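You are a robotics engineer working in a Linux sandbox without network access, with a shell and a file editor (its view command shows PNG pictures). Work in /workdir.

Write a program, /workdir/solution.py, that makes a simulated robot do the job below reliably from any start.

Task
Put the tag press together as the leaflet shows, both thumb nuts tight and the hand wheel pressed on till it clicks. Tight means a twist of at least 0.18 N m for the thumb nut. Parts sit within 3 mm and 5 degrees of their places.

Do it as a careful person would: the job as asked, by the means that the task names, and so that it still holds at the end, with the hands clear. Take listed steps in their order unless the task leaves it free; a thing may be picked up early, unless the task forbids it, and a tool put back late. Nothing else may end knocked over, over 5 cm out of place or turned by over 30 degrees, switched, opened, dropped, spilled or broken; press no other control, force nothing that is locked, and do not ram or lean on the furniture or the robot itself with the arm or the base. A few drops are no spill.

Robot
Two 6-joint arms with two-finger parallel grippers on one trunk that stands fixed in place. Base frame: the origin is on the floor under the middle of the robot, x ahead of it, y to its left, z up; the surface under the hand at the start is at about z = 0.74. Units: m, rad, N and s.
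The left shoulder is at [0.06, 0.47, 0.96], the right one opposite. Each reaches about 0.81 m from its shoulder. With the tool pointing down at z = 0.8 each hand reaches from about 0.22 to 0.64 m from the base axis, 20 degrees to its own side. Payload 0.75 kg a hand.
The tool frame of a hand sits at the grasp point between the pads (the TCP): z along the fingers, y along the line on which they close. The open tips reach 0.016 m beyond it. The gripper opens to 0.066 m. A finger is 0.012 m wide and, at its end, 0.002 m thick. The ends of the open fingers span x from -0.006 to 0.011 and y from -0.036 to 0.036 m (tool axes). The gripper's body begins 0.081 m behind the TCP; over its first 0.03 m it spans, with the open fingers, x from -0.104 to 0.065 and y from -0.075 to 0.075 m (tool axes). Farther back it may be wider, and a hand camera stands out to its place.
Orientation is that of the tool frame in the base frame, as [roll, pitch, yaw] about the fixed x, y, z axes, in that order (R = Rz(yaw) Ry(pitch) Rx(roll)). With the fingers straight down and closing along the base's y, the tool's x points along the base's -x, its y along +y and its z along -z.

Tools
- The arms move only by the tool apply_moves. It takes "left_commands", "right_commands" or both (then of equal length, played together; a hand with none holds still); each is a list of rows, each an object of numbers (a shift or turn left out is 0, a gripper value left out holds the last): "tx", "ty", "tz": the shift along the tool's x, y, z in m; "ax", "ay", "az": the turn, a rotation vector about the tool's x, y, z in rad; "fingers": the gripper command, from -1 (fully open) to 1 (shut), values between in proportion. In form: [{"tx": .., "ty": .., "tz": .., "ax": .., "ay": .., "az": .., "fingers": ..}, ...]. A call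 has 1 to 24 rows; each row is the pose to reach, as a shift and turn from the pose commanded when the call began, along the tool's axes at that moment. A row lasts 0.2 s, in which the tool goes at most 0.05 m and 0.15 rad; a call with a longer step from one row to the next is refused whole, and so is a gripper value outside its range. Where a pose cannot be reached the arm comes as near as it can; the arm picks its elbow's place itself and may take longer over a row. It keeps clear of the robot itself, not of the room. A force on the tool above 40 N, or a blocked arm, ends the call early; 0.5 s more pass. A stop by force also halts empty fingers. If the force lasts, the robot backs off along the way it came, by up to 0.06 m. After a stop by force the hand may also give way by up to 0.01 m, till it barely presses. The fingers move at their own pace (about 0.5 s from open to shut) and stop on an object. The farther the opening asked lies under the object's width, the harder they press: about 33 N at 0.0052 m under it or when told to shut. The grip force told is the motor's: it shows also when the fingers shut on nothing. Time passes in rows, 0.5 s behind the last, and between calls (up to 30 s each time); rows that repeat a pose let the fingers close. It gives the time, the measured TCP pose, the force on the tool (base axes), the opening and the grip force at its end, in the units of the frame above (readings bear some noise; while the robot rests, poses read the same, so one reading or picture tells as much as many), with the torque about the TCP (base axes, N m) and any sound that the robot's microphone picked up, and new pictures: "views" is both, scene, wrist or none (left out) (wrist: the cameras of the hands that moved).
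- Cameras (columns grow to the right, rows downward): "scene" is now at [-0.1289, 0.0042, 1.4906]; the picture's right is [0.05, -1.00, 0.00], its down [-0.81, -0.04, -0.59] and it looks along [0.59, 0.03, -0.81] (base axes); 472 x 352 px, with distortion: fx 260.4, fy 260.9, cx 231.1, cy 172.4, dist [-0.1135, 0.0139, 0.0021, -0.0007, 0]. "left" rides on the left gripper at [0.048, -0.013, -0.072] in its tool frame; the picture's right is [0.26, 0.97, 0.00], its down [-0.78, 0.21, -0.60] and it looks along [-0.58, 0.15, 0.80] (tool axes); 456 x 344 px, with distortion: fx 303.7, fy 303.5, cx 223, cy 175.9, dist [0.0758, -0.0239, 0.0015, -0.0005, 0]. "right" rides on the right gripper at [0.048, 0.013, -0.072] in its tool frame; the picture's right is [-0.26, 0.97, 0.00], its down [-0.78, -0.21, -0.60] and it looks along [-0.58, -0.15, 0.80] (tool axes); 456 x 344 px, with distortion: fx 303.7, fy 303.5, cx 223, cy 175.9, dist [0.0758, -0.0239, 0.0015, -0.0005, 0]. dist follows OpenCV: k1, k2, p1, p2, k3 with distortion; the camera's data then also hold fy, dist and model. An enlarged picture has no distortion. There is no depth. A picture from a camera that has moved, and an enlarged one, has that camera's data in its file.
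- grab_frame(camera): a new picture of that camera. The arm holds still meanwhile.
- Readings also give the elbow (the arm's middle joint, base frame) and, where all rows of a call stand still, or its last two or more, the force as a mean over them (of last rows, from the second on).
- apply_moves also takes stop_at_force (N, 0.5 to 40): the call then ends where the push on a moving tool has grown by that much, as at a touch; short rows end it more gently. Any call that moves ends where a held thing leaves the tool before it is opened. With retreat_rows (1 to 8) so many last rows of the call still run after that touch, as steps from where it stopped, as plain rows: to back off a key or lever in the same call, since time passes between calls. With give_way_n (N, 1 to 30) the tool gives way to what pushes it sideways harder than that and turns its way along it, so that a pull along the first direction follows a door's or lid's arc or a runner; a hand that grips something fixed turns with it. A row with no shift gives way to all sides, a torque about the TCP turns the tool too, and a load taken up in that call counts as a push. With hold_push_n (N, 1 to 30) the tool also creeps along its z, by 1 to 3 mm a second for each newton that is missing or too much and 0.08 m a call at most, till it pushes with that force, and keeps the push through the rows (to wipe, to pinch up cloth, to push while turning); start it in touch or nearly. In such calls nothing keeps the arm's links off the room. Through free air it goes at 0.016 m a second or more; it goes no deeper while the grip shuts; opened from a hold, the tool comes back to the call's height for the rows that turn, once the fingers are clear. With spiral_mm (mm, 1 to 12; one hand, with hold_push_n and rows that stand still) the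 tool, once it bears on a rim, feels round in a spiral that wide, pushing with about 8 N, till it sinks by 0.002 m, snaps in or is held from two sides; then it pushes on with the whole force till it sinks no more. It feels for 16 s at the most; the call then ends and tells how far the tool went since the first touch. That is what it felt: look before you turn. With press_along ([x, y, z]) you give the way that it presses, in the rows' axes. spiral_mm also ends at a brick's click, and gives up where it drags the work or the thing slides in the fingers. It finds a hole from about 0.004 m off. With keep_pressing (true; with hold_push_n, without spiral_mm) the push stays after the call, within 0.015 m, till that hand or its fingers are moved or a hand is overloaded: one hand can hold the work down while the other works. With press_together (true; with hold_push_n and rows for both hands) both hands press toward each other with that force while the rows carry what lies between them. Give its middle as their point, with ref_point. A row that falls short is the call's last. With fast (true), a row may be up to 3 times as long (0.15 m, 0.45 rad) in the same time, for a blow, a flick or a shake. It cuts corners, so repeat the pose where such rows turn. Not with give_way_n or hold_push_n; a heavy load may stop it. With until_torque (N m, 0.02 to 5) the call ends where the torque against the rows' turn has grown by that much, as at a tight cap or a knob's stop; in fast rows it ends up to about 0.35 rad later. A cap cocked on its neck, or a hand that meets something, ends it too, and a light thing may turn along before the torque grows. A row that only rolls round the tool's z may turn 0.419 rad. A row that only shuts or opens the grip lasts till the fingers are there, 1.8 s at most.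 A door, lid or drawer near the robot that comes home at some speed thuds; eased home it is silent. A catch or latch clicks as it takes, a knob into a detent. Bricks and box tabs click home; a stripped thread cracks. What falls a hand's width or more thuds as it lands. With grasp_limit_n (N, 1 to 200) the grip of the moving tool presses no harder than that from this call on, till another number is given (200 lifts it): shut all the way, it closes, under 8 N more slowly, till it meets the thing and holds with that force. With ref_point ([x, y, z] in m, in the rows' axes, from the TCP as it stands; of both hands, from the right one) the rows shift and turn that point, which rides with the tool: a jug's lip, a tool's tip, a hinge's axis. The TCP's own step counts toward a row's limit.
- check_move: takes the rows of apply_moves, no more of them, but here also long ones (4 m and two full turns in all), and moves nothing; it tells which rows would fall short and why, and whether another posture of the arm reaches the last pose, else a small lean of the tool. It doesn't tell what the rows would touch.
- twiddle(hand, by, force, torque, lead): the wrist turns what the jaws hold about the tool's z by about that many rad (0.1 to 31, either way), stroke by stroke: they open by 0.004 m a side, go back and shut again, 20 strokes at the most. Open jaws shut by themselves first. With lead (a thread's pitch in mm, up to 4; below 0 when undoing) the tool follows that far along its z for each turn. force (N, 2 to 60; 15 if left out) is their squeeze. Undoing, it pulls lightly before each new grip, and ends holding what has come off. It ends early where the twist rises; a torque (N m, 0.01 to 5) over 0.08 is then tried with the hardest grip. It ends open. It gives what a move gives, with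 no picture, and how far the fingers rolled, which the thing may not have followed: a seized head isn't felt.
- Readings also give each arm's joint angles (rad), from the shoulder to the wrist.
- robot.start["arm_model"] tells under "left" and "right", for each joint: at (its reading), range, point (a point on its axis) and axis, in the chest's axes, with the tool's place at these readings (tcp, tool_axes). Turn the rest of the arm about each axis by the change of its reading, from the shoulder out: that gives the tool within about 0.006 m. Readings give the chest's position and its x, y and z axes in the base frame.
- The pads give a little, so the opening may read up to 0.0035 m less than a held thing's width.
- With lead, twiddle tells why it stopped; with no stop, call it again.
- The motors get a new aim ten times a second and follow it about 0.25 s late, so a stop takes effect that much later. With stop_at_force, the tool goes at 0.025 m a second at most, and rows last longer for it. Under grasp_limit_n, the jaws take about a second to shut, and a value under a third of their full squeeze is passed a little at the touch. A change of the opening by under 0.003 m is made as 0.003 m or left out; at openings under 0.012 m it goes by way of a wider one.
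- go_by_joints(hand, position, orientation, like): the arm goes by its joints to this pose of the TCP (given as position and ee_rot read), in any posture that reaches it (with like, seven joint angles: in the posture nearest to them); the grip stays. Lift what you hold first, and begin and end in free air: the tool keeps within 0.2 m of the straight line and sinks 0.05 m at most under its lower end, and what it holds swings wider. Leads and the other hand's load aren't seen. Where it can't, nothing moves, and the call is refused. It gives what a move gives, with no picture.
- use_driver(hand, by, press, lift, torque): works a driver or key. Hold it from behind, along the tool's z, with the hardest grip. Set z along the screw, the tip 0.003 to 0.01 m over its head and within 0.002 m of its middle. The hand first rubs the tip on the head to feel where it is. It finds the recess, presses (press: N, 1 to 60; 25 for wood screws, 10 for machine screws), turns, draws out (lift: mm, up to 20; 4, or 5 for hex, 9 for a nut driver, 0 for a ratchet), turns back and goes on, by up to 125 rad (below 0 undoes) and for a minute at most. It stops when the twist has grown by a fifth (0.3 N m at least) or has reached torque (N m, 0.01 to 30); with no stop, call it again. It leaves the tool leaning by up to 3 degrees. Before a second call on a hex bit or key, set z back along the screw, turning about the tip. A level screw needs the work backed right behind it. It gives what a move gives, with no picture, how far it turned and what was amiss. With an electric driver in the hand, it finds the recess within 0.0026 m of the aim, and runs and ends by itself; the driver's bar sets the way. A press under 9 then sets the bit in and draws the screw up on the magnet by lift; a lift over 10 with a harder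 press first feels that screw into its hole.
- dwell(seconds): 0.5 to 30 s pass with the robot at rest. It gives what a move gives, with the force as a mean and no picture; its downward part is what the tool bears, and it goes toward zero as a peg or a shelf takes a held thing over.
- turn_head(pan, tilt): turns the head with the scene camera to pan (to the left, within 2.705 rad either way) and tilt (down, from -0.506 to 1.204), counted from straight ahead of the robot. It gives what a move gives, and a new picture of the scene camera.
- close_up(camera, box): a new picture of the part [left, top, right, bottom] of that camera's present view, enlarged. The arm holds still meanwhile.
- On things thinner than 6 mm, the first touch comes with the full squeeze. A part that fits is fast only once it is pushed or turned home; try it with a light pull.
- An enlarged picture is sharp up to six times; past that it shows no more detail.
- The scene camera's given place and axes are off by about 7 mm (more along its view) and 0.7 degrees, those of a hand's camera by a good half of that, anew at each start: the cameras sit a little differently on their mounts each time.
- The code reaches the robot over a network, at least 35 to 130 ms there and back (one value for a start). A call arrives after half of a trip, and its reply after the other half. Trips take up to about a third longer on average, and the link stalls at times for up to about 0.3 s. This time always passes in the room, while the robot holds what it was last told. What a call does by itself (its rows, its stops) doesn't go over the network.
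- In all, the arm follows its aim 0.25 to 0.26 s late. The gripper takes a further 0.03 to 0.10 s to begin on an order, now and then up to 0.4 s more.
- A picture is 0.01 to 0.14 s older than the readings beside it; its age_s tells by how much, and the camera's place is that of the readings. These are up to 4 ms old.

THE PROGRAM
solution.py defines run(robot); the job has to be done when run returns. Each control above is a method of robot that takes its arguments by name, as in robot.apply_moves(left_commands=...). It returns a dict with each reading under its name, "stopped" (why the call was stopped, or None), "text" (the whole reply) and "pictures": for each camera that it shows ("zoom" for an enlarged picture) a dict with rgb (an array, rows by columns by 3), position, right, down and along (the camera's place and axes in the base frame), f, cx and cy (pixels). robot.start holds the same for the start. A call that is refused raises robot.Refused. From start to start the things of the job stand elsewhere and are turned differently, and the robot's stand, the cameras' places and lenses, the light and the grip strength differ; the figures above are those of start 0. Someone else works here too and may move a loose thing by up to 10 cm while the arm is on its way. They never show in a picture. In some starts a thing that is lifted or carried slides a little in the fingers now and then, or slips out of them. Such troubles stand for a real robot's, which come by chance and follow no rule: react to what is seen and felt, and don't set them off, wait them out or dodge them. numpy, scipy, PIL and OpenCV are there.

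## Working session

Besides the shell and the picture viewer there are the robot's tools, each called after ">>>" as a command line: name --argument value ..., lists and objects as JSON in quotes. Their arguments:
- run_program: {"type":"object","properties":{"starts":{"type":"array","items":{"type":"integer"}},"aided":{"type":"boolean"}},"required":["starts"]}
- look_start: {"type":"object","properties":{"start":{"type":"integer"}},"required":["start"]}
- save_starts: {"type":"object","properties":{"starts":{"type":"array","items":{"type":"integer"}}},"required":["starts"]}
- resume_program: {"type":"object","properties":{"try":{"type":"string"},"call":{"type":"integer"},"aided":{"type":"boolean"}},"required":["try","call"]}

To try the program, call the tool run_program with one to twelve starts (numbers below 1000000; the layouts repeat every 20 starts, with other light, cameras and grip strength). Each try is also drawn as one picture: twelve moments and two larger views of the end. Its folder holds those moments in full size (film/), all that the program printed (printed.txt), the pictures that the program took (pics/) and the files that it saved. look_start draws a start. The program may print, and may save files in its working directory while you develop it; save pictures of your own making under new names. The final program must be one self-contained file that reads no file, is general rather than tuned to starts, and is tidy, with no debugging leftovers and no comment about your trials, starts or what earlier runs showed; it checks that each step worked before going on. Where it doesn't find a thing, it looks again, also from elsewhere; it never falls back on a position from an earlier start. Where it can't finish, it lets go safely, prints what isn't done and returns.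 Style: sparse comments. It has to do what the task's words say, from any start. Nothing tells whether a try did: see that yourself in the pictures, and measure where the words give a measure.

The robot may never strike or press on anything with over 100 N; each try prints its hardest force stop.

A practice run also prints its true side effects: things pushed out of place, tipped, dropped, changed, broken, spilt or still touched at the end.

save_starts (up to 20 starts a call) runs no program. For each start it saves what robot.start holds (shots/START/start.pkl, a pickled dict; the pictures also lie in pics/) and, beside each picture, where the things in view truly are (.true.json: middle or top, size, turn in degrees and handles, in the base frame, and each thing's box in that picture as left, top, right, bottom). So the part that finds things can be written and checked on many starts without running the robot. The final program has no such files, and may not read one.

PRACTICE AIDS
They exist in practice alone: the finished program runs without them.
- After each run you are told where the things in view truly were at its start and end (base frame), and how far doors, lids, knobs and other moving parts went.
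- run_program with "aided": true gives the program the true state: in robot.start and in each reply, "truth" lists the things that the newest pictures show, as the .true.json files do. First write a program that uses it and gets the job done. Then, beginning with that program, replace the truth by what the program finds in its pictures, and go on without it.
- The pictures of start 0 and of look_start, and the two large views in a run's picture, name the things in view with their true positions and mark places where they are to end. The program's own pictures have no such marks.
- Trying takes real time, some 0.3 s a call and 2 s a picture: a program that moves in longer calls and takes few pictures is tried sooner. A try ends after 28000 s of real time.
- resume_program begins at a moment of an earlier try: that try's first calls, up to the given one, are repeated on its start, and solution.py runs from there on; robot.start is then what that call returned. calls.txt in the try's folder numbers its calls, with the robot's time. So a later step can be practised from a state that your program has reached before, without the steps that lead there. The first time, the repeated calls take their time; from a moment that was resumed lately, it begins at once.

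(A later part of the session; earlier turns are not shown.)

```bash
cd /workdir && cat src/a_geom.py src/a_hooks.py src/b_view.py src/c_fit.py
```

```text
"""Puts the tag press together. Lengths are in mm except in the calls to the robot."""
import cv2
import numpy as np
from scipy.optimize import least_squares
from scipy.spatial import ConvexHull
from scipy.spatial.transform import Rotation

DEG = np.pi / 180
EX, EY, EZ = np.eye(3)
DOWN = np.diag([-1.0, 1.0, -1.0])


# ---------------------------------------------------------------- poses

def rot(v):
    return cv2.Rodrigues(np.asarray(v, float))[0]


def rotvec(R):
    return Rotation.from_matrix(R[:3, :3]).as_rotvec()


def pose(p=(0, 0, 0), R=None):
    T = np.eye(4)
    T[:3, 3] = p
    if R is not None:
        T[:3, :3] = R
    return T


def turn(axis, angle):
    return pose(R=rot(np.asarray(axis, float) * angle))


def raised(T, height):
    return pose((0, 0, height)) @ T


def backed(T, distance):
    """A tool pose drawn back along its fingers."""
    return T @ pose((0, 0, -distance))


def inv(T):
    return pose(-T[:3, :3].T @ T[:3, 3], T[:3, :3].T)


def apply(T, P):
    return np.asarray(P, float) @ T[:3, :3].T + T[:3, 3]


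def unit(v):
    v = np.asarray(v, float)
    return v / (np.linalg.norm(v, axis=-1, keepdims=True) + 1e-12)


def wrap(a, period=2 * np.pi):
    return (a + period / 2) % period - period / 2


def twist(T):
    return np.r_[T[:3, 3], rotvec(T)]


def screw(x):
    return pose(x[:3], rot(x[3:]))


def offset(T, base):
    """The shift and the turn, in the outer axes, that take the pose base to T."""
    return np.r_[T[:3, 3] - base[:3, 3], rotvec(T[:3, :3] @ base[:3, :3].T)]


def nudged(T, x):
    return pose(T[:3, 3] + x[:3], rot(x[3:]) @ T[:3, :3])


def yaw_of(T):
    return np.arctan2(T[1, 0], T[0, 0])


def tilt_of(T):
    return np.arccos(np.clip(T[2, 2], -1, 1))


def align(a, b):
    """The smallest rotation that takes direction a to direction b."""
    a, b = unit(a), unit(b)
    c = np.cross(a, b)
    return rot(unit(c) * np.arctan2(np.linalg.norm(c), a @ b))


# ---------------------------------------------------------------- solids

class Solid:
    """A convex polyhedron. A smooth one shows only its outline, a plain one no edges at all."""

    def __init__(self, points, kind='sharp'):
        self.points = np.asarray(points, float)
        hull = ConvexHull(self.points)
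        eq = hull.equations
        self.planes = eq[np.unique(eq.round(4), axis=0, return_index=True)[1]]
        self.faces, self.kind, self.round = hull.simplices, kind, None
        self.lines = []
        for i, (face, near) in enumerate(zip(hull.simplices, hull.neighbors)):
            for k, j in enumerate(near):
                if kind != 'plain' and j > i and eq[i, :3] @ eq[j, :3] < 0.999:
                    self.lines.append((*self.points[np.delete(face, k)], eq[i, :3], eq[j, :3]))

    def moved(self, T):
        solid = Solid(apply(T, self.points), self.kind)
        if self.round:
            solid.round = (*apply(T, self.round[:2]), self.round[2])
        return solid


def box(x, y, z, kind='sharp'):
    return Solid([(a, b, c) for a in x for b in y for c in z], kind)


def circle(centre, axis, radius, n):
    """Points on a circle and the tangents there."""
    R = align(EZ, axis) if axis[2] > -0.99 else np.diag([1., -1, -1])
    a = (np.arange(n) + 0.5) * 2 * np.pi / n
    out = np.c_[np.cos(a), np.sin(a), 0 * a] @ R.T
    return np.asarray(centre, float) + radius * out, np.cross(axis, out)


def cylinder(a, b, radius, end_radius=None):
    a, b = np.asarray(a, float), np.asarray(b, float)
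    radii = radius, end_radius or radius
    axis = unit(b - a)
    s = Solid(np.vstack([circle(c, axis, r, 16)[0] for c, r in zip((a, b), radii)]), 'plain')
    s.round = a, b, radii
    return s


class Shape:
    """A union of solids, with sample points on its true edges. Rings are further round edges."""

    def __init__(self, solids, rings=(), pitch=2.0):
        self.solids, self.pitch = solids, pitch
        self.planes = np.vstack([s.planes for s in solids])
        self.first = np.cumsum([0] + [len(s.planes) for s in solids[:-1]])
        self.points = np.vstack([s.points for s in solids])
        self.low, self.high = self.points.min(0), self.points.max(0)
        rings, rows = list(rings), [np.zeros((0, 13))]
        for s in solids:
            for a, b, n1, n2 in s.lines:
                n = max(1, int(np.linalg.norm(b - a) / pitch))
                p = a + (b - a) * ((np.arange(n) + 0.5) / n)[:, None]
                smooth = s.kind == 'smooth' or n1 @ n2 > 0.85
                rows.append(np.c_[p, np.tile(np.r_[unit(b - a), n1, n2, smooth], (n, 1))])
            if s.round:
                a, b, radii = s.round
                rings += [(c, unit(b - a), r) for c, r in zip((a, b), radii)]
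        rows = np.vstack(rows)
        P, D, u = rows[:, :3], rows[:, 3:6], rows[:, 6:9]
        filled = sum(self.holds(P + 0.2 * (np.cos(a) * u + np.sin(a) * np.cross(D, u))).astype(int)
                     for a in (np.arange(16) + 0.5) * np.pi / 8)
        rows = [rows[np.where(rows[:, 12] > 0, filled <= 8, (filled != 8) & (filled < 15))]]
        for c, axis, r in rings:
            p, d = circle(c, np.asarray(axis, float), r, max(12, int(2 * np.pi * r / pitch)))
            rows.append(np.c_[p, d, np.zeros((len(p), 7))])
        self.rows = np.vstack(rows)

    def depth(self, P):
        """About how far the points lie outside the shape (below 0: inside)."""
        d = P @ self.planes[:, :3].T + self.planes[:, 3]
        return np.maximum.reduceat(d, self.first, axis=1).min(axis=1)

    def holds(self, P):
        return self.depth(P) < 0

    def hides(self, eye, P, grow=-0.15):
        """Which points are hidden from the eye by this shape."""
        n = self.planes[:, :3].astype(np.float32)
        gap = (grow - self.planes[:, 3] - self.planes[:, :3] @ eye).astype(np.float32)
        rate = (P - eye).astype(np.float32) @ n.T
        rate[rate == 0] = 1e-9
        t = gap / rate
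        enter = np.maximum.reduceat(np.where(rate < 0, t, 0), self.first, axis=1)
        leave = np.minimum.reduceat(np.where(rate > 0, t, 1), self.first, axis=1)
        return (np.maximum(enter, 0) < np.minimum(leave, 1)).any(axis=1)

    def edges(self, eye):
        """The edge and outline samples that the shape itself doesn't hide from the eye."""
        rows = self.rows
        facing = [((eye - rows[:, :3]) * rows[:, k:k + 3]).sum(1) for k in (6, 9)]
        rows = rows[(rows[:, 12] == 0) | (facing[0] * facing[1] < 0)]
        P, D = [rows[:, :3]], [rows[:, 3:6]]
        for s in self.solids:
            if s.round:
                a, b, (ra, rb) = s.round
                axis = unit(b - a)
                off = (eye - a) - axis * ((eye - a) @ axis)
                c = ra / (np.linalg.norm(off) + 1e-9)
                if c < 0.9:
                    n = max(1, int(np.linalg.norm(b - a) / self.pitch))
                    k = ((np.arange(n) + 0.5) / n)[:, None]
                    for sign in (-1, 1):
                        out = c * unit(off) + sign * np.sqrt(1 - c * c) * np.cross(axis, unit(off))
                        p, q = a + ra * out, b + rb * out
                        P.append(p + (q - p) * k)
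                        D.append(np.tile(unit(q - p), (n, 1)))
        P, D = np.vstack(P), np.vstack(D)
        seen = ~self.hides(eye, P)
        return P[seen], D[seen]
import pickle, time, traceback  #dev
LOG = []; np.set_printoptions(suppress=True)  #dev
def note(*a):  #dev
    with open('notes.txt', 'a') as f: f.write(' '.join(np.array2string(x, precision=2, suppress_small=True, max_line_width=200) if isinstance(x, np.ndarray) else f'{x:.2f}' if isinstance(x, (float, np.floating)) else str(x) for x in a) + '\n')  #dev
def tw(T): return twist(T) * [1, 1, 1, 1 / DEG, 1 / DEG, 1 / DEG]  #dev
def snap(tag, view, cam, items, text=''):  #dev
    im = cv2.resize((255 * (view.rgb / 255.) ** 0.7).astype(np.uint8), None, fx=1.5, fy=1.5, interpolation=cv2.INTER_CUBIC)  #dev
    for k, it in enumerate(items):  #dev
        b = inv(cam); P, uv, n = view.outline(it[0], b @ it[1], [(s, b @ U, g) for s, U, g in (it[2] if len(it) > 2 else ())])  #dev
        for q in uv: cv2.circle(im, (int(round((q[0] + .5) * 1.5 - .5)), int(round((q[1] + .5) * 1.5 - .5))), 1, [(0, 255, 0), (0, 255, 255), (255, 255, 0), (255, 128, 0), (255, 255, 255), (0, 128, 255)][k % 6], -1)  #dev
    n = len(LOG); LOG.append(tag); cv2.putText(im, f'{n} {tag} {text}', (4, 16), 0, 0.5, (255, 255, 0))  #dev
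    cv2.imwrite(f's{n:03d}_{tag}.jpg', im[:, :, ::-1], [cv2.IMWRITE_JPEG_QUALITY, 92]); note(f'  [s{n:03d}_{tag}]', text)  #dev
import io, base64, zlib  #dev
SAVED = None  #dev
class Counting:  #dev
    def __init__(s, r): s.r, s.n, s.start, s.Refused, s.t = r, 0, r.start, r.Refused, 0  #dev
    def __getattr__(s, k):  #dev
        def f(**kw):  #dev
            s.n += 1; out = getattr(s.r, k)(**kw); s.t = out.get('t', s.t); return out  #dev
        return f  #dev
def _names():  #dev
    N = {k: v for k, v in globals().items() if isinstance(v, (type, Kind, Shape))}  #dev
    for i, k in enumerate(KINDS):  #dev
        N[f'stand{i}'] = k.stand or k  #dev
        N.update({f'grip{i}_{j}': g for j, g in enumerate(k.grips)})  #dev
    return N  #dev
def checkpoint(job):  #dev
    ids = {id(v): k for k, v in _names().items()}; ids[id(job.robot)] = 'robot'  #dev
    class P(pickle.Pickler):  #dev
        def persistent_id(s, o): return ids.get(id(o))  #dev
        def reducer_override(s, o):  #dev
            if type(o) is View: return _rebuild, (View, {k: v for k, v in vars(o).items() if k not in ('rgb', 'tone', '_maps')})  #dev
            if type(o) is Arm: return _rebuild, (Arm, {**vars(o), '_hands': {}, 'reply': {}})  #dev
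            return NotImplemented  #dev
    ids[id(_rebuild)] = '_rebuild'  #dev
    with open(f'ckpt_{job.robot.n}.pkl', 'wb') as f: P(f).dump((job, job.robot.n))  #dev
    note('CHECKPOINT', job.robot.n, 't', job.robot.t, 'cpu', time.process_time(), time.strftime('%H:%M:%S'))  #dev
def _rebuild(c, d):  #dev
    o = c.__new__(c); o.__dict__.update(d); return o  #dev
def restore(robot, data):  #dev
    N = {**_names(), 'robot': robot, '_rebuild': _rebuild}  #dev
    class U(pickle.Unpickler):  #dev
        def persistent_load(s, k): return N[k]  #dev
    job, robot.n = U(io.BytesIO(data)).load()  #dev
    for a in job.arms:  #dev
        if not hasattr(a, 'play_range'): a.play_range = a.PLAY.copy(); a.aim = a.q + a.tension()  #dev
        if not hasattr(a, 'busy'): a.busy = False  #dev
        if not hasattr(a, 'heard'): a.heard = ''  #dev
    if not hasattr(job, 'board'): job.board = WORLD  #dev
    for p in job.parts: p.fast = getattr(p, 'fast', False)  #dev
    job.update_press()  #dev
    return job  #dev
def said(arm): return [l for l in arm.reply['text'].split('\n') if not l.startswith(('left', 'right', 'chest', 'head', 't:', 'stops so'))]  #dev
def dg(x): return x * [1, 1, 1, 57.3, 57.3, 57.3]  #dev


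# ---------------------------------------------------------------- pictures

class View:
    """One picture. Poses that go with it are in the camera's axes: right, down, along."""

    def __init__(self, pic):
        self.rgb = np.asarray(pic['rgb'])[..., :3].astype(np.uint8)
        self.h, self.w = self.rgb.shape[:2]
        self.f = np.array([pic['f'], pic.get('fy', pic['f'])], float)
        self.c = np.array([pic['cx'], pic['cy']], float)
        self.dist = np.asarray(pic.get('dist', np.zeros(5)), float)
        R = Rotation.from_matrix(np.array([pic['right'], pic['down'], pic['along']]).T).as_matrix()
        self.told = pose(1000 * np.asarray(pic['position'], float), R)
        smooth = cv2.GaussianBlur(self.rgb.astype(np.float32), (0, 0), 0.7)
        log = np.log(smooth + 12)
        r, g, b = np.moveaxis(log, 2, 0)
        self.tone = np.dstack([(r + g + b) / 3, 1.2 * (r - g), 1.2 * (g - b)]).astype(np.float32)
        self._maps = {}

    def project(self, P):
        z = np.maximum(P[..., 2], 1.0)
        x, y = P[..., 0] / z, P[..., 1] / z
        k1, k2, p1, p2, k3 = self.dist
        r2 = np.minimum(x * x + y * y, 2.0)
        k = 1 + r2 * (k1 + r2 * (k2 + r2 * k3))
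        return np.stack([x * k + 2 * p1 * x * y + p2 * (r2 + 2 * x * x),
                         y * k + p1 * (r2 + 2 * y * y) + 2 * p2 * x * y], -1) * self.f + self.c

    def rays(self, uv):
        K = np.array([[self.f[0], 0, self.c[0]], [0, self.f[1], self.c[1]], [0, 0, 1]])
        xy = cv2.undistortPoints(np.asarray(uv, float).reshape(-1, 1, 2), K, self.dist)[:, 0]
        return np.c_[xy, np.ones(len(xy))]

    def inside(self, uv, margin=3):
        return ((uv >= margin) & (uv <= [self.w - 1 - margin, self.h - 1 - margin])).all(-1)

    def sample(self, image, uv):
        uv = uv.astype(np.float32)
        return cv2.remap(image, uv[..., 0], uv[..., 1], cv2.INTER_LINEAR, borderMode=cv2.BORDER_REPLICATE)

    def widened(self, blur):
        """Edge strength from 0 to 1 for eight directions of the normal, spread over blur pixels."""
        if blur not in self._maps:
            gx = cv2.Sobel(self.tone, cv2.CV_32F, 1, 0, scale=0.125)
            gy = cv2.Sobel(self.tone, cv2.CV_32F, 0, 1, scale=0.125)
            disc = cv2.getStructuringElement(cv2.MORPH_ELLIPSE, (2 * blur + 1, 2 * blur + 1))
            maps = []
            for a in np.arange(8) * np.pi / 8:
                c, s = float(np.cos(a)), float(np.sin(a))
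                across, along = np.linalg.norm(gx * c + gy * s, axis=2), np.linalg.norm(gy * c - gx * s, axis=2)
                e = cv2.GaussianBlur(np.maximum(across - 1.5 * along, 0), (0, 0), 0.8)
                e = cv2.GaussianBlur(cv2.dilate(e / (e + 0.02), disc), (0, 0), blur / 2)
                maps.append(np.pad(e, 1, constant_values=0.2))
            self._maps[blur] = np.array(maps)
        return self._maps[blur]

    def outline(self, shape, T, others=()):
        """Visible edge samples of a shape at pose T: model points, pixels and unit normals."""
        P, D = shape.edges(inv(T)[:3, 3])
        C = apply(T, P)
        uv = self.project(C)
        keep = (C[:, 2] > 15) & self.inside(uv)
        for other, U, grow in others:
            if keep.any():
                back = inv(U)
                keep[keep] = ~other.hides(back[:3, 3], apply(back, C[keep]), grow)
        P, D, C, uv = P[keep], D[keep], C[keep], uv[keep]
        d = self.project(C + 0.5 * D @ T[:3, :3].T) - uv
        size = np.linalg.norm(d, axis=1)
        keep = size * C[:, 2] / self.f[0] > 0.15
        return P[keep], uv[keep], (d / (size[:, None] + 1e-9))[keep][:, ::-1] * [1, -1]

    def find_edges(self, uv, normal, reach):
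        """Offsets and strengths of the three strongest edges along each normal."""
        s = np.arange(-reach - 2, reach + 3)
        line = uv[:, None] + normal[:, None] * s[None, :, None]
        side = (normal[:, ::-1] * [1, -1])[:, None]
        tone = sum(self.sample(self.tone, line + k * side) for k in (-1.5, 0, 1.5)) / 3
        g = np.linalg.norm(tone[:, 2:] - tone[:, :-2], axis=2) / 2
        a, b, c = g[:, :-2], g[:, 1:-1], g[:, 2:]
        peak = np.where((b >= a) & (b > c), b, 0)
        offset = s[2:-2] + 0.5 * (a - c) / np.minimum(a - 2 * b + c, -1e-9)
        best = np.argsort(-peak, axis=1)[:, :3]
        return np.take_along_axis(offset, best, 1), np.take_along_axis(peak, best, 1)

    def cover(self, shape, T):
        """The pixels that a shape covers."""
        mask = np.zeros((self.h, self.w), np.uint8)
        for s in shape.solids:
            C = apply(T, s.points)
            if C[:, 2].min() > 5:
                cv2.fillConvexPoly(mask, cv2.convexHull(np.round(self.project(C) * 4).astype(np.int32)), 1, shift=2)
        return mask > 0


# ---------------------------------------------------------------- fitting shapes to pictures

class Fit:
    def __init__(self, T, score=0.0, count=0, info=None):
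        self.T, self.score, self.count, self.info = T, score, count, info


def spread(shift, angle):
    """The information matrix of a guess with these standard deviations (mm, degrees), one or three each."""
    return np.diag(1 / np.r_[np.ones(3) * shift, np.ones(3) * angle * DEG] ** 2)


def edge_rows(view, cam, T, P, normal):
    """Pixels of the points, and how they move along their normals as the pose T is nudged."""
    C = apply(inv(cam) @ T, P)
    z = np.maximum(C[:, 2], 1)
    n = normal * view.f
    g = np.c_[n / z[:, None], -(n * C[:, :2]).sum(1) / z ** 2] @ cam[:3, :3].T
    return view.project(C), np.c_[g, np.cross(P @ T[:3, :3].T, g)]


def refine(shots, shape, T, prior, guess=None, reaches=(6, 3, 2)):
    """Fits a shape's pose to the edges in several pictures, each as (view, its pose, occluders)."""
    guess = T if guess is None else guess
    H, score, count = 0 * prior, 0.0, 0
    for reach in reaches:
        found = []
        for view, cam, others in shots:
            back = inv(cam)
            P, uv, normal = view.outline(shape, back @ T, [(s, back @ U, g) for s, U, g in others])
            if len(P):
                found.append((view, cam, P, uv, normal) + view.find_edges(uv, normal, reach + 1))
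        count = sum(len(f[2]) for f in found)
        if count < 8:
            return Fit(T, 0.0, count, 0 * prior)
        for width in np.geomspace(reach + 1, max(reach / 2, 1.3), 4):
            H, b, score = 0 * prior, -prior @ offset(T, guess), 0.0
            for view, cam, P, uv, normal, shifts, strength in found:
                now, J = edge_rows(view, cam, T, P, normal)
                gap = shifts - ((now - uv) * normal).sum(1)[:, None]
                weight = strength / (strength + 0.02) * np.maximum(1 - (gap / width) ** 2, 0) ** 2
                weight[strength < 0.008] = 0
                k = np.arange(len(P)), weight.argmax(1)
                w = weight[k] * min(1.0, 60 / len(P) + 0.1)
                H = H + (J.T * w) @ J / (width / 2) ** 2
                b = b + (J.T * w) @ gap[k] / (width / 2) ** 2
                score += weight[k].sum()
            T = nudged(T, np.linalg.solve(H + prior, b))
    return Fit(T, score / count, count, H)


def best_shifts(view, uv, normal, reach, blur):
    """Scores every shift of an outline by up to reach pixels. Returns the scores and the step."""
    step = max(1, int(blur))
    maps = view.widened(blur)
    bins = np.round(np.arctan2(normal[:, 1], normal[:, 0]) / (np.pi / 8)).astype(int) % 8
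    s = np.arange(-(reach // step), reach // step + 1) * step
    x = np.clip(np.round(uv[:, 0]).astype(int)[:, None] + s + 1, 0, view.w + 1)
    y = np.clip(np.round(uv[:, 1]).astype(int)[:, None] + s + 1, 0, view.h + 1)
    return maps[bins[:, None, None], y[:, :, None], x[:, None, :]].mean(0), s


def peaks(score, count, apart=2):
    """Rows and columns of the highest local peaks."""
    score = np.where(score >= cv2.dilate(score, np.ones((3, 3), np.uint8)), score, -1)
    found = []
    while len(found) < count and score.max() > 0:
        row, col = np.unravel_index(score.argmax(), score.shape)
        score[max(row - apart, 0):row + apart + 1, max(col - apart, 0):col + apart + 1] = -1
        found.append((row, col))
    return found


def search(shot, shape, guesses, reach, prior, keep=4, blur=2):
    """Slides each guessed pose over the picture, and refines the best matches."""
    view, cam, others = shot
    back = inv(cam)
    others = [(s, back @ U, g) for s, U, g in others]
    starts = []
    for T in guesses:
        P, uv, normal = view.outline(shape, back @ T, others)
        if len(P) < 12:
            continue
        every = max(1, len(P) // 200)
        score, s = best_shifts(view, uv[::every], normal[::every], reach, blur)
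        depth = np.median(apply(back @ T, P)[:, 2])
        for r, c in peaks(score, 3):
            shift = cam[:3, :3] @ np.r_[[s[c], s[r]] / view.f * depth, 0]
            starts.append((score[r, c], pose(shift) @ T, T))
    starts.sort(key=lambda e: -e[0])
    fits = [refine([shot], shape, T, prior, guess, (3 * blur, 4, 2)) for _, T, guess in starts[:keep]]
    return sorted(fits, key=lambda f: -f.score) or [Fit(guesses[0], info=0 * prior)]


def on_level(view, cam, pixel, height):
    """The point at this height that a pixel shows."""
    ray = cam[:3, :3] @ view.rays(pixel)[0]
    return cam[:3, 3] + ray * (height - cam[2, 3]) / min(ray[2], -0.05)


def likeness(tone, colour):
    return np.exp(-0.5 * (((tone - colour[0]) / colour[1]) ** 2).sum(-1))
```

```bash
cd /workdir && cat src/d_shapes.py src/d_zkinds.py src/e_kin.py
```

```text
# ---------------------------------------------------------------- the things, as drawn in the leaflet

SIDES = (-1, 1)
TABLE_HEIGHT, BOARD_THICKNESS = 740.0, 6.0
POST_TOP, STUD_TOP, STUD = 100.0, 121.5, np.array([20.0, -43.0])
SILL, REST, SHAFT = 24.0, 53.0, 5.0


def frame_shape():
    arc = np.arange(4) * np.pi / 6
    solids = [Solid([(i * (82.8 + 1.8 * np.cos(u) * np.cos(v)), j * (59.8 + 1.8 * np.cos(u) * np.sin(v)),
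                      6 + k * (4.2 + 1.8 * np.sin(u)))
                     for i in SIDES for j in SIDES for k in SIDES for u in arc for v in arc[::3]], 'smooth')]
    for j in SIDES:
        x, y = j * STUD
        solids += [box((-12.3, 12.3), (36 * j, 50 * j), (12, SILL)),
                   cylinder((x, y, POST_TOP), (x, y, STUD_TOP - 0.8), 3.8),
                   cylinder((x, y, STUD_TOP - 0.8), (x, y, STUD_TOP), 3.8, 3.0)]
        for i in SIDES:
            solids += [Solid([(i * x, j * y, z) for x in (12.3, 28) for y in (36, 50) for z in (12, 98.1)]
                             + [(i * x, j * y, POST_TOP) for x in (13.7, 28) for y in (37.4, 48.6)]),
                       box((34.2 * i, 81.5 * i), (20.2 * j, 33.2 * j), (12, REST)),
                       box((62 * i, 81.5 * i), (29.4 * j, 33.2 * j), (REST, 55.6))]
    return Shape(solids, pitch=2.5)


def flanges(z):
    return [box((12 * i, 16 * i), (7.3 * j, 10.2 * j), z) for i in SIDES for j in SIDES]


def bearing_shape():
    prongs = [Solid([(i * x, y, z) for x in (5.2, 12) for y in (-10.2, 10.2) for z in (-26, 23.8)]
                    + [(i * x, y, 26) for x in (7.4, 12) for y in (-10.2, 10.2)]) for i in SIDES]
    return Shape(prongs + flanges((-26, 26)) + [box((-5.2, 5.2), (-10.2, 10.2), (-26, -16))], pitch=1.5)


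def roller_shape(reach):
    return Shape([cylinder((0, -31.7, 0), (0, 31.7, 0), 14), cylinder((0, 0.3 - reach, 0), (0, -31.7, 0), SHAFT),
                  cylinder((0, 31.7, 0), (0, 56.7, 0), SHAFT)], pitch=1.5)


def nut_shape():
    body = Solid([(14 * np.cos(a), 14 * np.sin(a), z) for a in np.arange(12) * np.pi / 6 for z in (-4, 8)])
    return Shape([body, cylinder((0, 0, -8), (0, 0, -4), 8)], [((0, 0, 8 * k), EZ, 4.3) for k in SIDES], pitch=1)


def wheel_shape():
    return Shape([cylinder((0, 0, -22), (0, 0, -6), 10), cylinder((0, 0, -6), (0, 0, 4.2), 27),
                  cylinder((0, 0, 4.2), (0, 0, 6), 27, 25.2)], [((0, 0, 6), EZ, 20)], pitch=1.5)


def plate_shape(x, y, holes=()):
    return Shape([box((-x, x), (-y, y), (-4, 4))], [((*c, 4), EZ, 4.7) for c in holes], pitch=2)


FRAME = frame_shape()
BOARD_HALF, BOARD_MIDDLE = np.array([145.0, 280.0]), np.array([-10.0, 0.0])
BOARD = Shape([box(*(BOARD_MIDDLE + np.outer(SIDES, BOARD_HALF)).T, (-BOARD_THICKNESS, 0))], pitch=5)
WORK_AREA = Shape([box((-400, 165), (-700, 700), (-BOARD_THICKNESS, 0), 'plain')])
WORLD = np.eye(4)
LEVELS = -BOARD_THICKNESS, 0, 12, REST + 8, POST_TOP + 8
LEAFLET_FOOT, LEAFLET_LEAN = 154.0, 0.36


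# ---------------------------------------------------------------- the hand

PAD = np.array([2.9, 0.0, 8.0])
FULL_OPENING = 66.0


def finger_tip(side, width, kind):
    return Solid([(x, side * (width / 2 + 0.2 + y), 16 - 40 * d) for d in (0, 1)
                  for x in (-2.1 - 13.1 * d, 7.9 + 10.7 * d) for y in (3.2 * d, 1.1 + 12.6 * d)], kind)


def finger_tips(width):
    shape = Shape([finger_tip(j, width, 'smooth') for j in SIDES], pitch=0.8)
    shape.rows = shape.rows[shape.rows[:, 2] > -4]
    return shape


def finger_solids(width):
    solids = []
    for j in SIDES:
        w = width / 2
        solids += [finger_tip(j, width, 'plain'),
                   Solid([(x, j * (w + y), -24) for x in (-15.2, 18.6) for y in (3.2, 17)]
                         + [(x, j * (w + y), -36) for x in (-19.5, 22) for y in (4.2, 23)]
                         + [(x, j * (w + y), -54) for x in (-26, 24) for y in (5.6, 27)], 'plain'),
                   Solid([(x, j * (w + y), z) for y in (5, 26.5)
                          for x, z in ((20, -33), (29, -39), (32.5, -46), (31, -53), (20, -58))], 'plain'),
                   box((-19, 25), (j * (w + 5.6), j * (w + 27)), (-80, -54), 'plain')]
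    return solids


def palm_solids(camera):
    x, y, z = camera
    return [box((-21, 27), (-76, 76), (-110, -79), 'plain'), box((-30, 35), (-45, 45), (-110, -88), 'plain'),
            box((20, x + 15), (y - 12, y + 12), (z - 17, z + 7), 'plain'),
            box((-106, -30), (-24, 24), (-145, -96), 'plain'), box((-32, 32), (-28, 28), (-215, -110), 'plain')]


def surface_points(solids, pitch):
    """Points on the solids' faces, about pitch apart."""
    out = []
    for s in solids:
        for a, b, c in s.points[s.faces]:
            n = int(max(np.linalg.norm(b - a), np.linalg.norm(c - a), np.linalg.norm(c - b)) / pitch * 2) + 1
            u, v = np.meshgrid(np.arange(n + 1), np.arange(n + 1))
            keep = u + v <= n
            out.append(a + np.outer(u[keep] / n, b - a) + np.outer(v[keep] / n, c - a))
    P = np.vstack(out)
    P = P[np.unique(np.round(P / pitch), axis=0, return_index=True)[1]]
    return np.vstack([P] + [s.points for s in solids])


# ---------------------------------------------------------------- kinds of parts

class Grip:
    """The tool's pose in a part's axes: pads at centre, closing along across, fingers along toward."""

    def __init__(self, centre, across, toward, width, cost=0.0):
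        across, toward = unit(across), unit(toward)
        self.T = pose(centre, np.c_[np.cross(across, toward), across, toward]) @ pose(-PAD)
        self.width, self.cost = width, cost


def grips(centres, across, toward, width, tilts):
    """Grips at each (centre, cost), tilted about the closing line, with the hand either way round."""
    return [Grip(c, way * np.asarray(across), rot(np.asarray(across) * tilt * DEG) @ toward, width, cost)
            for c, cost in centres for tilt in tilts for way in SIDES]


def turns(axis, count):
    return [turn(axis, 2 * np.pi * k / count) for k in range(count)]


class Kind:
    """A kind of part. Its twins are the turns that change nothing, its lies the ways it can rest on a top.

    It goes into a seat along way, past rims that begin so many mm short of the seat. It may lie ready on a stand.
    """

    def __init__(self, name, shape, colour, twins, lies, grips, seats, rims, way=-EZ, axis=0 * EZ, stand=None, lift=0.0):
        self.name, self.shape, self.grips, self.stand, self.lift = name, shape, grips, stand, lift
        self.seats, self.rims, self.way, self.axis = seats, rims, way, axis
        self.colour, self.twins = np.array(colour), np.array(twins)
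        self.lies = [pose((0, 0, -apply(T, shape.points)[:, 2].min())) @ T for T in lies]
        self.radius = np.linalg.norm(shape.points, axis=1).max()
        self.points = surface_points(shape.solids, 4)
        self.tools = self.twins[None] @ np.array([g.T for g in grips])[:, None]

    def yaws(self, lie, step):
        """Turns about the vertical that give different looks."""
        turned = lie @ self.twins @ inv(lie)
        return np.arange(0, 2 * np.pi / (turned[:, 2, 2] > 0.999).sum() - 1e-6, step * DEG)

    def nearest(self, T, like):
        """The twin of a pose that is turned least against another pose."""
        return T @ self.twins[np.einsum('ij,nji->n', like[:3, :3].T @ T[:3, :3], self.twins[:, :3, :3]).argmax()]

    def levelled(self, T):
        """The nearest pose that lies flat (on a top at height 0), and the angle to it."""
        ups = np.array([(lie @ self.twins)[:, 2, :3] for lie in self.lies])
        i, j = np.unravel_index((ups @ T[2, :3]).argmax(), ups.shape[:2])
        up = T[:3, :3] @ ups[i, j]
        return pose((*T[:2, 3], self.lies[i][2, 3]), align(up, EZ) @ T[:3, :3]), np.arccos(min(up[2], 1))


class Part:
    def __init__(self, kind, T):
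        self.kind, self.T, self.seat, self.fast = kind, T, None, False


UPRIGHT, ON_SIDE, ON_END, UPSIDE_DOWN = np.eye(4), turn(EX, np.pi / 2), turn(EY, np.pi / 2), turn(EX, np.pi)
HALF_TURN = turns(EZ, 2)
TILTS = range(-60, 61, 5)
ROLLER_GRIPS = [((0, y, 2.5), abs(y) / 40) for y in (-20, -10, 0, 10, 20)]
FLATS, NUT_GRIP, NUT_OPENING = rot(EZ * 15 * DEG) @ EY, 5.5, 46
NUT_HOME, PITCH, THREAD, TWIST = POST_TOP + 16, 1.25, 7.0, 0.24
RAILS = Shape([box((-17, 17), (-16, 16), (0, 4), 'plain')])
GREY, STEEL = ((-0.23, -0.08, -0.11), (0.35, 0.05, 0.05)), ((-0.28, -0.09, -0.15), (0.45, 0.08, 0.09))
BLACK, BRASS = ((-0.78, -0.08, -0.19), (0.22, 0.07, 0.08)), ((-0.36, 0.13, 0.38), (0.35, 0.08, 0.15))
PINK, RED = ((-0.3, 0.53, -0.33), (0.35, 0.14, 0.08)), ((-0.43, 0.9, -0.31), (0.35, 0.2, 0.1))
TEAL = (-0.05, -0.37, -0.11), (0.3, 0.1, 0.07)

BEARING = Kind('forked bearing', bearing_shape(), GREY, HALF_TURN, [UPRIGHT, ON_SIDE, ON_END, UPSIDE_DOWN],
               grips([((10, 0, 16), 0), ((-10, 0, 16), 0)], EY, -EZ, 20.4, TILTS)
               + grips([((9, 0, -12), 1)], EY, -EX, 20.4, TILTS)
               + grips([((0, 7, 12), 1.5), ((0, 7, -12), 1.5)], EX, -EY, 32, TILTS),
               [pose((0, 43 * j, SILL + 26)) for j in SIDES], [POST_TOP - SILL])
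BLACK_ROLLER = Kind('black roller', roller_shape(57), BLACK, [a @ b for a in turns(EY, 36) for b in HALF_TURN], [UPRIGHT],
                    grips(ROLLER_GRIPS, EX, -EZ, 28, range(0, 56, 5)), [pose((0, 0, SILL + 10 + SHAFT))], [66, 51, 42, 9], axis=EY, stand=RAILS)
BED = Kind('bed plate', plate_shape(78, 29), TEAL, HALF_TURN, [UPRIGHT],
           grips([((x, 0, 6), (-x - 35) / 30) for x in (-35, -45, -55)], EY, -EZ, 58, TILTS),
           [pose((0, 0, REST + 4))], [48, 23, 3], stand=Shape([box((-55, 55), (-28, 28), (0, 10), 'plain')]), lift=10)
STEEL_ROLLER = Kind('steel roller', roller_shape(78), STEEL, turns(EY, 36), [UPRIGHT],
                    grips(ROLLER_GRIPS, EX, -EZ, 28, range(-55, 56, 5)), [pose((0, 0, REST + 22))], [30, 15, 6], axis=EY, stand=RAILS)
BLOCK = Kind('brass block', Shape([box((-12, 12), (-10.2, 10.2), (-9.5, 9.5))] + flanges((-9.5, 9.5)), pitch=1), BRASS,
             [a @ b for a in HALF_TURN for b in turns(EX, 2)], [UPRIGHT, ON_SIDE, ON_END],
             grips([((0, 0, 4), 0), ((0, 0, 8), 0.3), ((0, 0, 10.5), 0.8), ((-7, 0, 9), 0.8)], EY, -EZ, 20.4, TILTS)
             + grips([((6, 0, 0), 1)], EY, -EX, 20.4, range(0, 31, 5))
             + grips([((0, 7, 3), 1), ((0, 7, -3), 1)], EX, -EY, 32, range(0, 56, 5)),
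             [pose((0, 43 * j, REST + 22 + SHAFT + 9.5)) for j in SIDES], [20.5, 9])
BRIDGE = Kind('bridge', plate_shape(28, 52, [STUD, -STUD]), PINK, HALF_TURN, [UPRIGHT],
              grips([((0, y, z), -y / 40 + z / 10) for y in (0, -12, -24) for z in (2, 7)], EX, -EZ, 56, TILTS),
              [pose((0, 0, POST_TOP + 4))], [STUD_TOP - POST_TOP], stand=Shape([box((-27, 27), (-45, 45), (0, 10), 'plain')]), lift=10)
NUT = Kind('thumb nut', nut_shape(), BLACK, turns(EZ, 12), [UPRIGHT, ON_SIDE, UPSIDE_DOWN],
           grips([((0, 0, NUT_GRIP), 0)], FLATS, -EZ, 27, range(0, 51, 5)),
           [pose((*(j * STUD), NUT_HOME + THREAD)) for j in SIDES], [STUD_TOP - POST_TOP - 8 - THREAD], axis=EZ)
WHEEL = Kind('hand wheel', wheel_shape(), RED, turns(EZ, 24), [UPRIGHT, turn(EX, 45 * DEG), UPSIDE_DOWN],
             [g for tilt in range(0, 61, 5) for g in grips([((0, 0, 0), (tilt / 20) ** 2)], EY, -EZ, 54, [tilt])], [pose((0, -86, REST + 22)) @ turn(EX, np.pi / 2)], [14], EY, EZ)
KINDS = BEARING, BLACK_ROLLER, BED, STEEL_ROLLER, BLOCK, BRIDGE, NUT, WHEEL


# ---------------------------------------------------------------- kinematics

def spin(axis, angles):
    """Rotations about one axis by many angles."""
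    K = np.cross(np.eye(3), axis)
    a = np.asarray(angles, float)[..., None, None]
    return np.eye(3) + np.sin(a) * K + (1 - np.cos(a)) * (K @ K)


def angle_about(axis, a, b):
    return np.arctan2(np.cross(a, b) @ axis, (a * b).sum(-1) - (a @ axis) * (b @ axis))


class Chain:
    """Forward and inverse kinematics of one arm, from the model that the robot gives."""
    JOINTS = [0, 1, 3, 4, 5, 6]

    def __init__(self, model, chest):
        given = {key: np.array(model[key], float)[self.JOINTS] for key in ('range', 'point', 'axis', 'at')}
        self.limits = given['range']
        self.points = apply(chest, 1000 * given['point'])
        self.axes = unit(given['axis']) @ chest[:3, :3].T
        axes = Rotation.from_matrix(np.array(model['tool_axes']).T).as_matrix()
        self.tool = chest @ pose(1000 * np.array(model['tcp']), axes)
        self.tool, self.points, self.axes = self.frames(-given['at'])
        self.shoulder, elbow, wrist = self.points[[1, 2, 4]]
        self.wrist = apply(inv(self.tool), wrist)
        self.upper, self.fore = elbow - self.shoulder, wrist - elbow
        self.length = np.linalg.norm(self.upper) + np.linalg.norm(self.fore)

    def frames(self, q):
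        """The tool's pose, and each joint's point and axis."""
        T, points, axes = np.eye(4), [], []
        for p, a, angle in zip(self.points, self.axes, q):
            points.append(apply(T, p))
            axes.append(T[:3, :3] @ a)
            R = rot(a * angle)
            T = T @ pose(p - R @ p, R)
        return T @ self.tool, np.array(points), np.array(axes)

    def forward(self, q):
        return self.frames(q)[0]

    def inverse(self, T):
        """Joint angles (elbow up, wrist bent down) for one pose or many, and the reach left over."""
        A = self.axes
        w = T[..., :3, :3] @ self.wrist + T[..., :3, 3] - self.shoulder
        stretch = np.linalg.norm(w, axis=-1)
        a, b = np.linalg.norm(self.upper), np.linalg.norm(self.fore)
        q0 = angle_about(A[0], np.cross(A[1], EZ), w)
        q2 = np.arccos(np.clip((stretch ** 2 - a * a - b * b) / (2 * a * b), -1, 1))
        q2 = q2 - angle_about(A[2], self.upper, self.fore)
        R = spin(A[0], q0)
        q1 = angle_about(A[1], self.upper + spin(A[2], q2) @ self.fore, (w[..., None, :] @ R)[..., 0, :])
        R = np.swapaxes(R @ spin(A[1], q1) @ spin(A[2], q2), -1, -2) @ T[..., :3, :3] @ self.tool[:3, :3].T
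        q4 = np.arccos(np.clip((R @ A[5]) @ A[5], -1, 1))
        q3 = angle_about(A[3], spin(A[4], q4) @ A[5], R @ A[5])
        R = np.swapaxes(spin(A[3], q3) @ spin(A[4], q4), -1, -2) @ R
        return np.stack([q0, q1, q2, q3, q4, angle_about(A[5], A[4], R @ A[4])], -1), self.length - stretch
```

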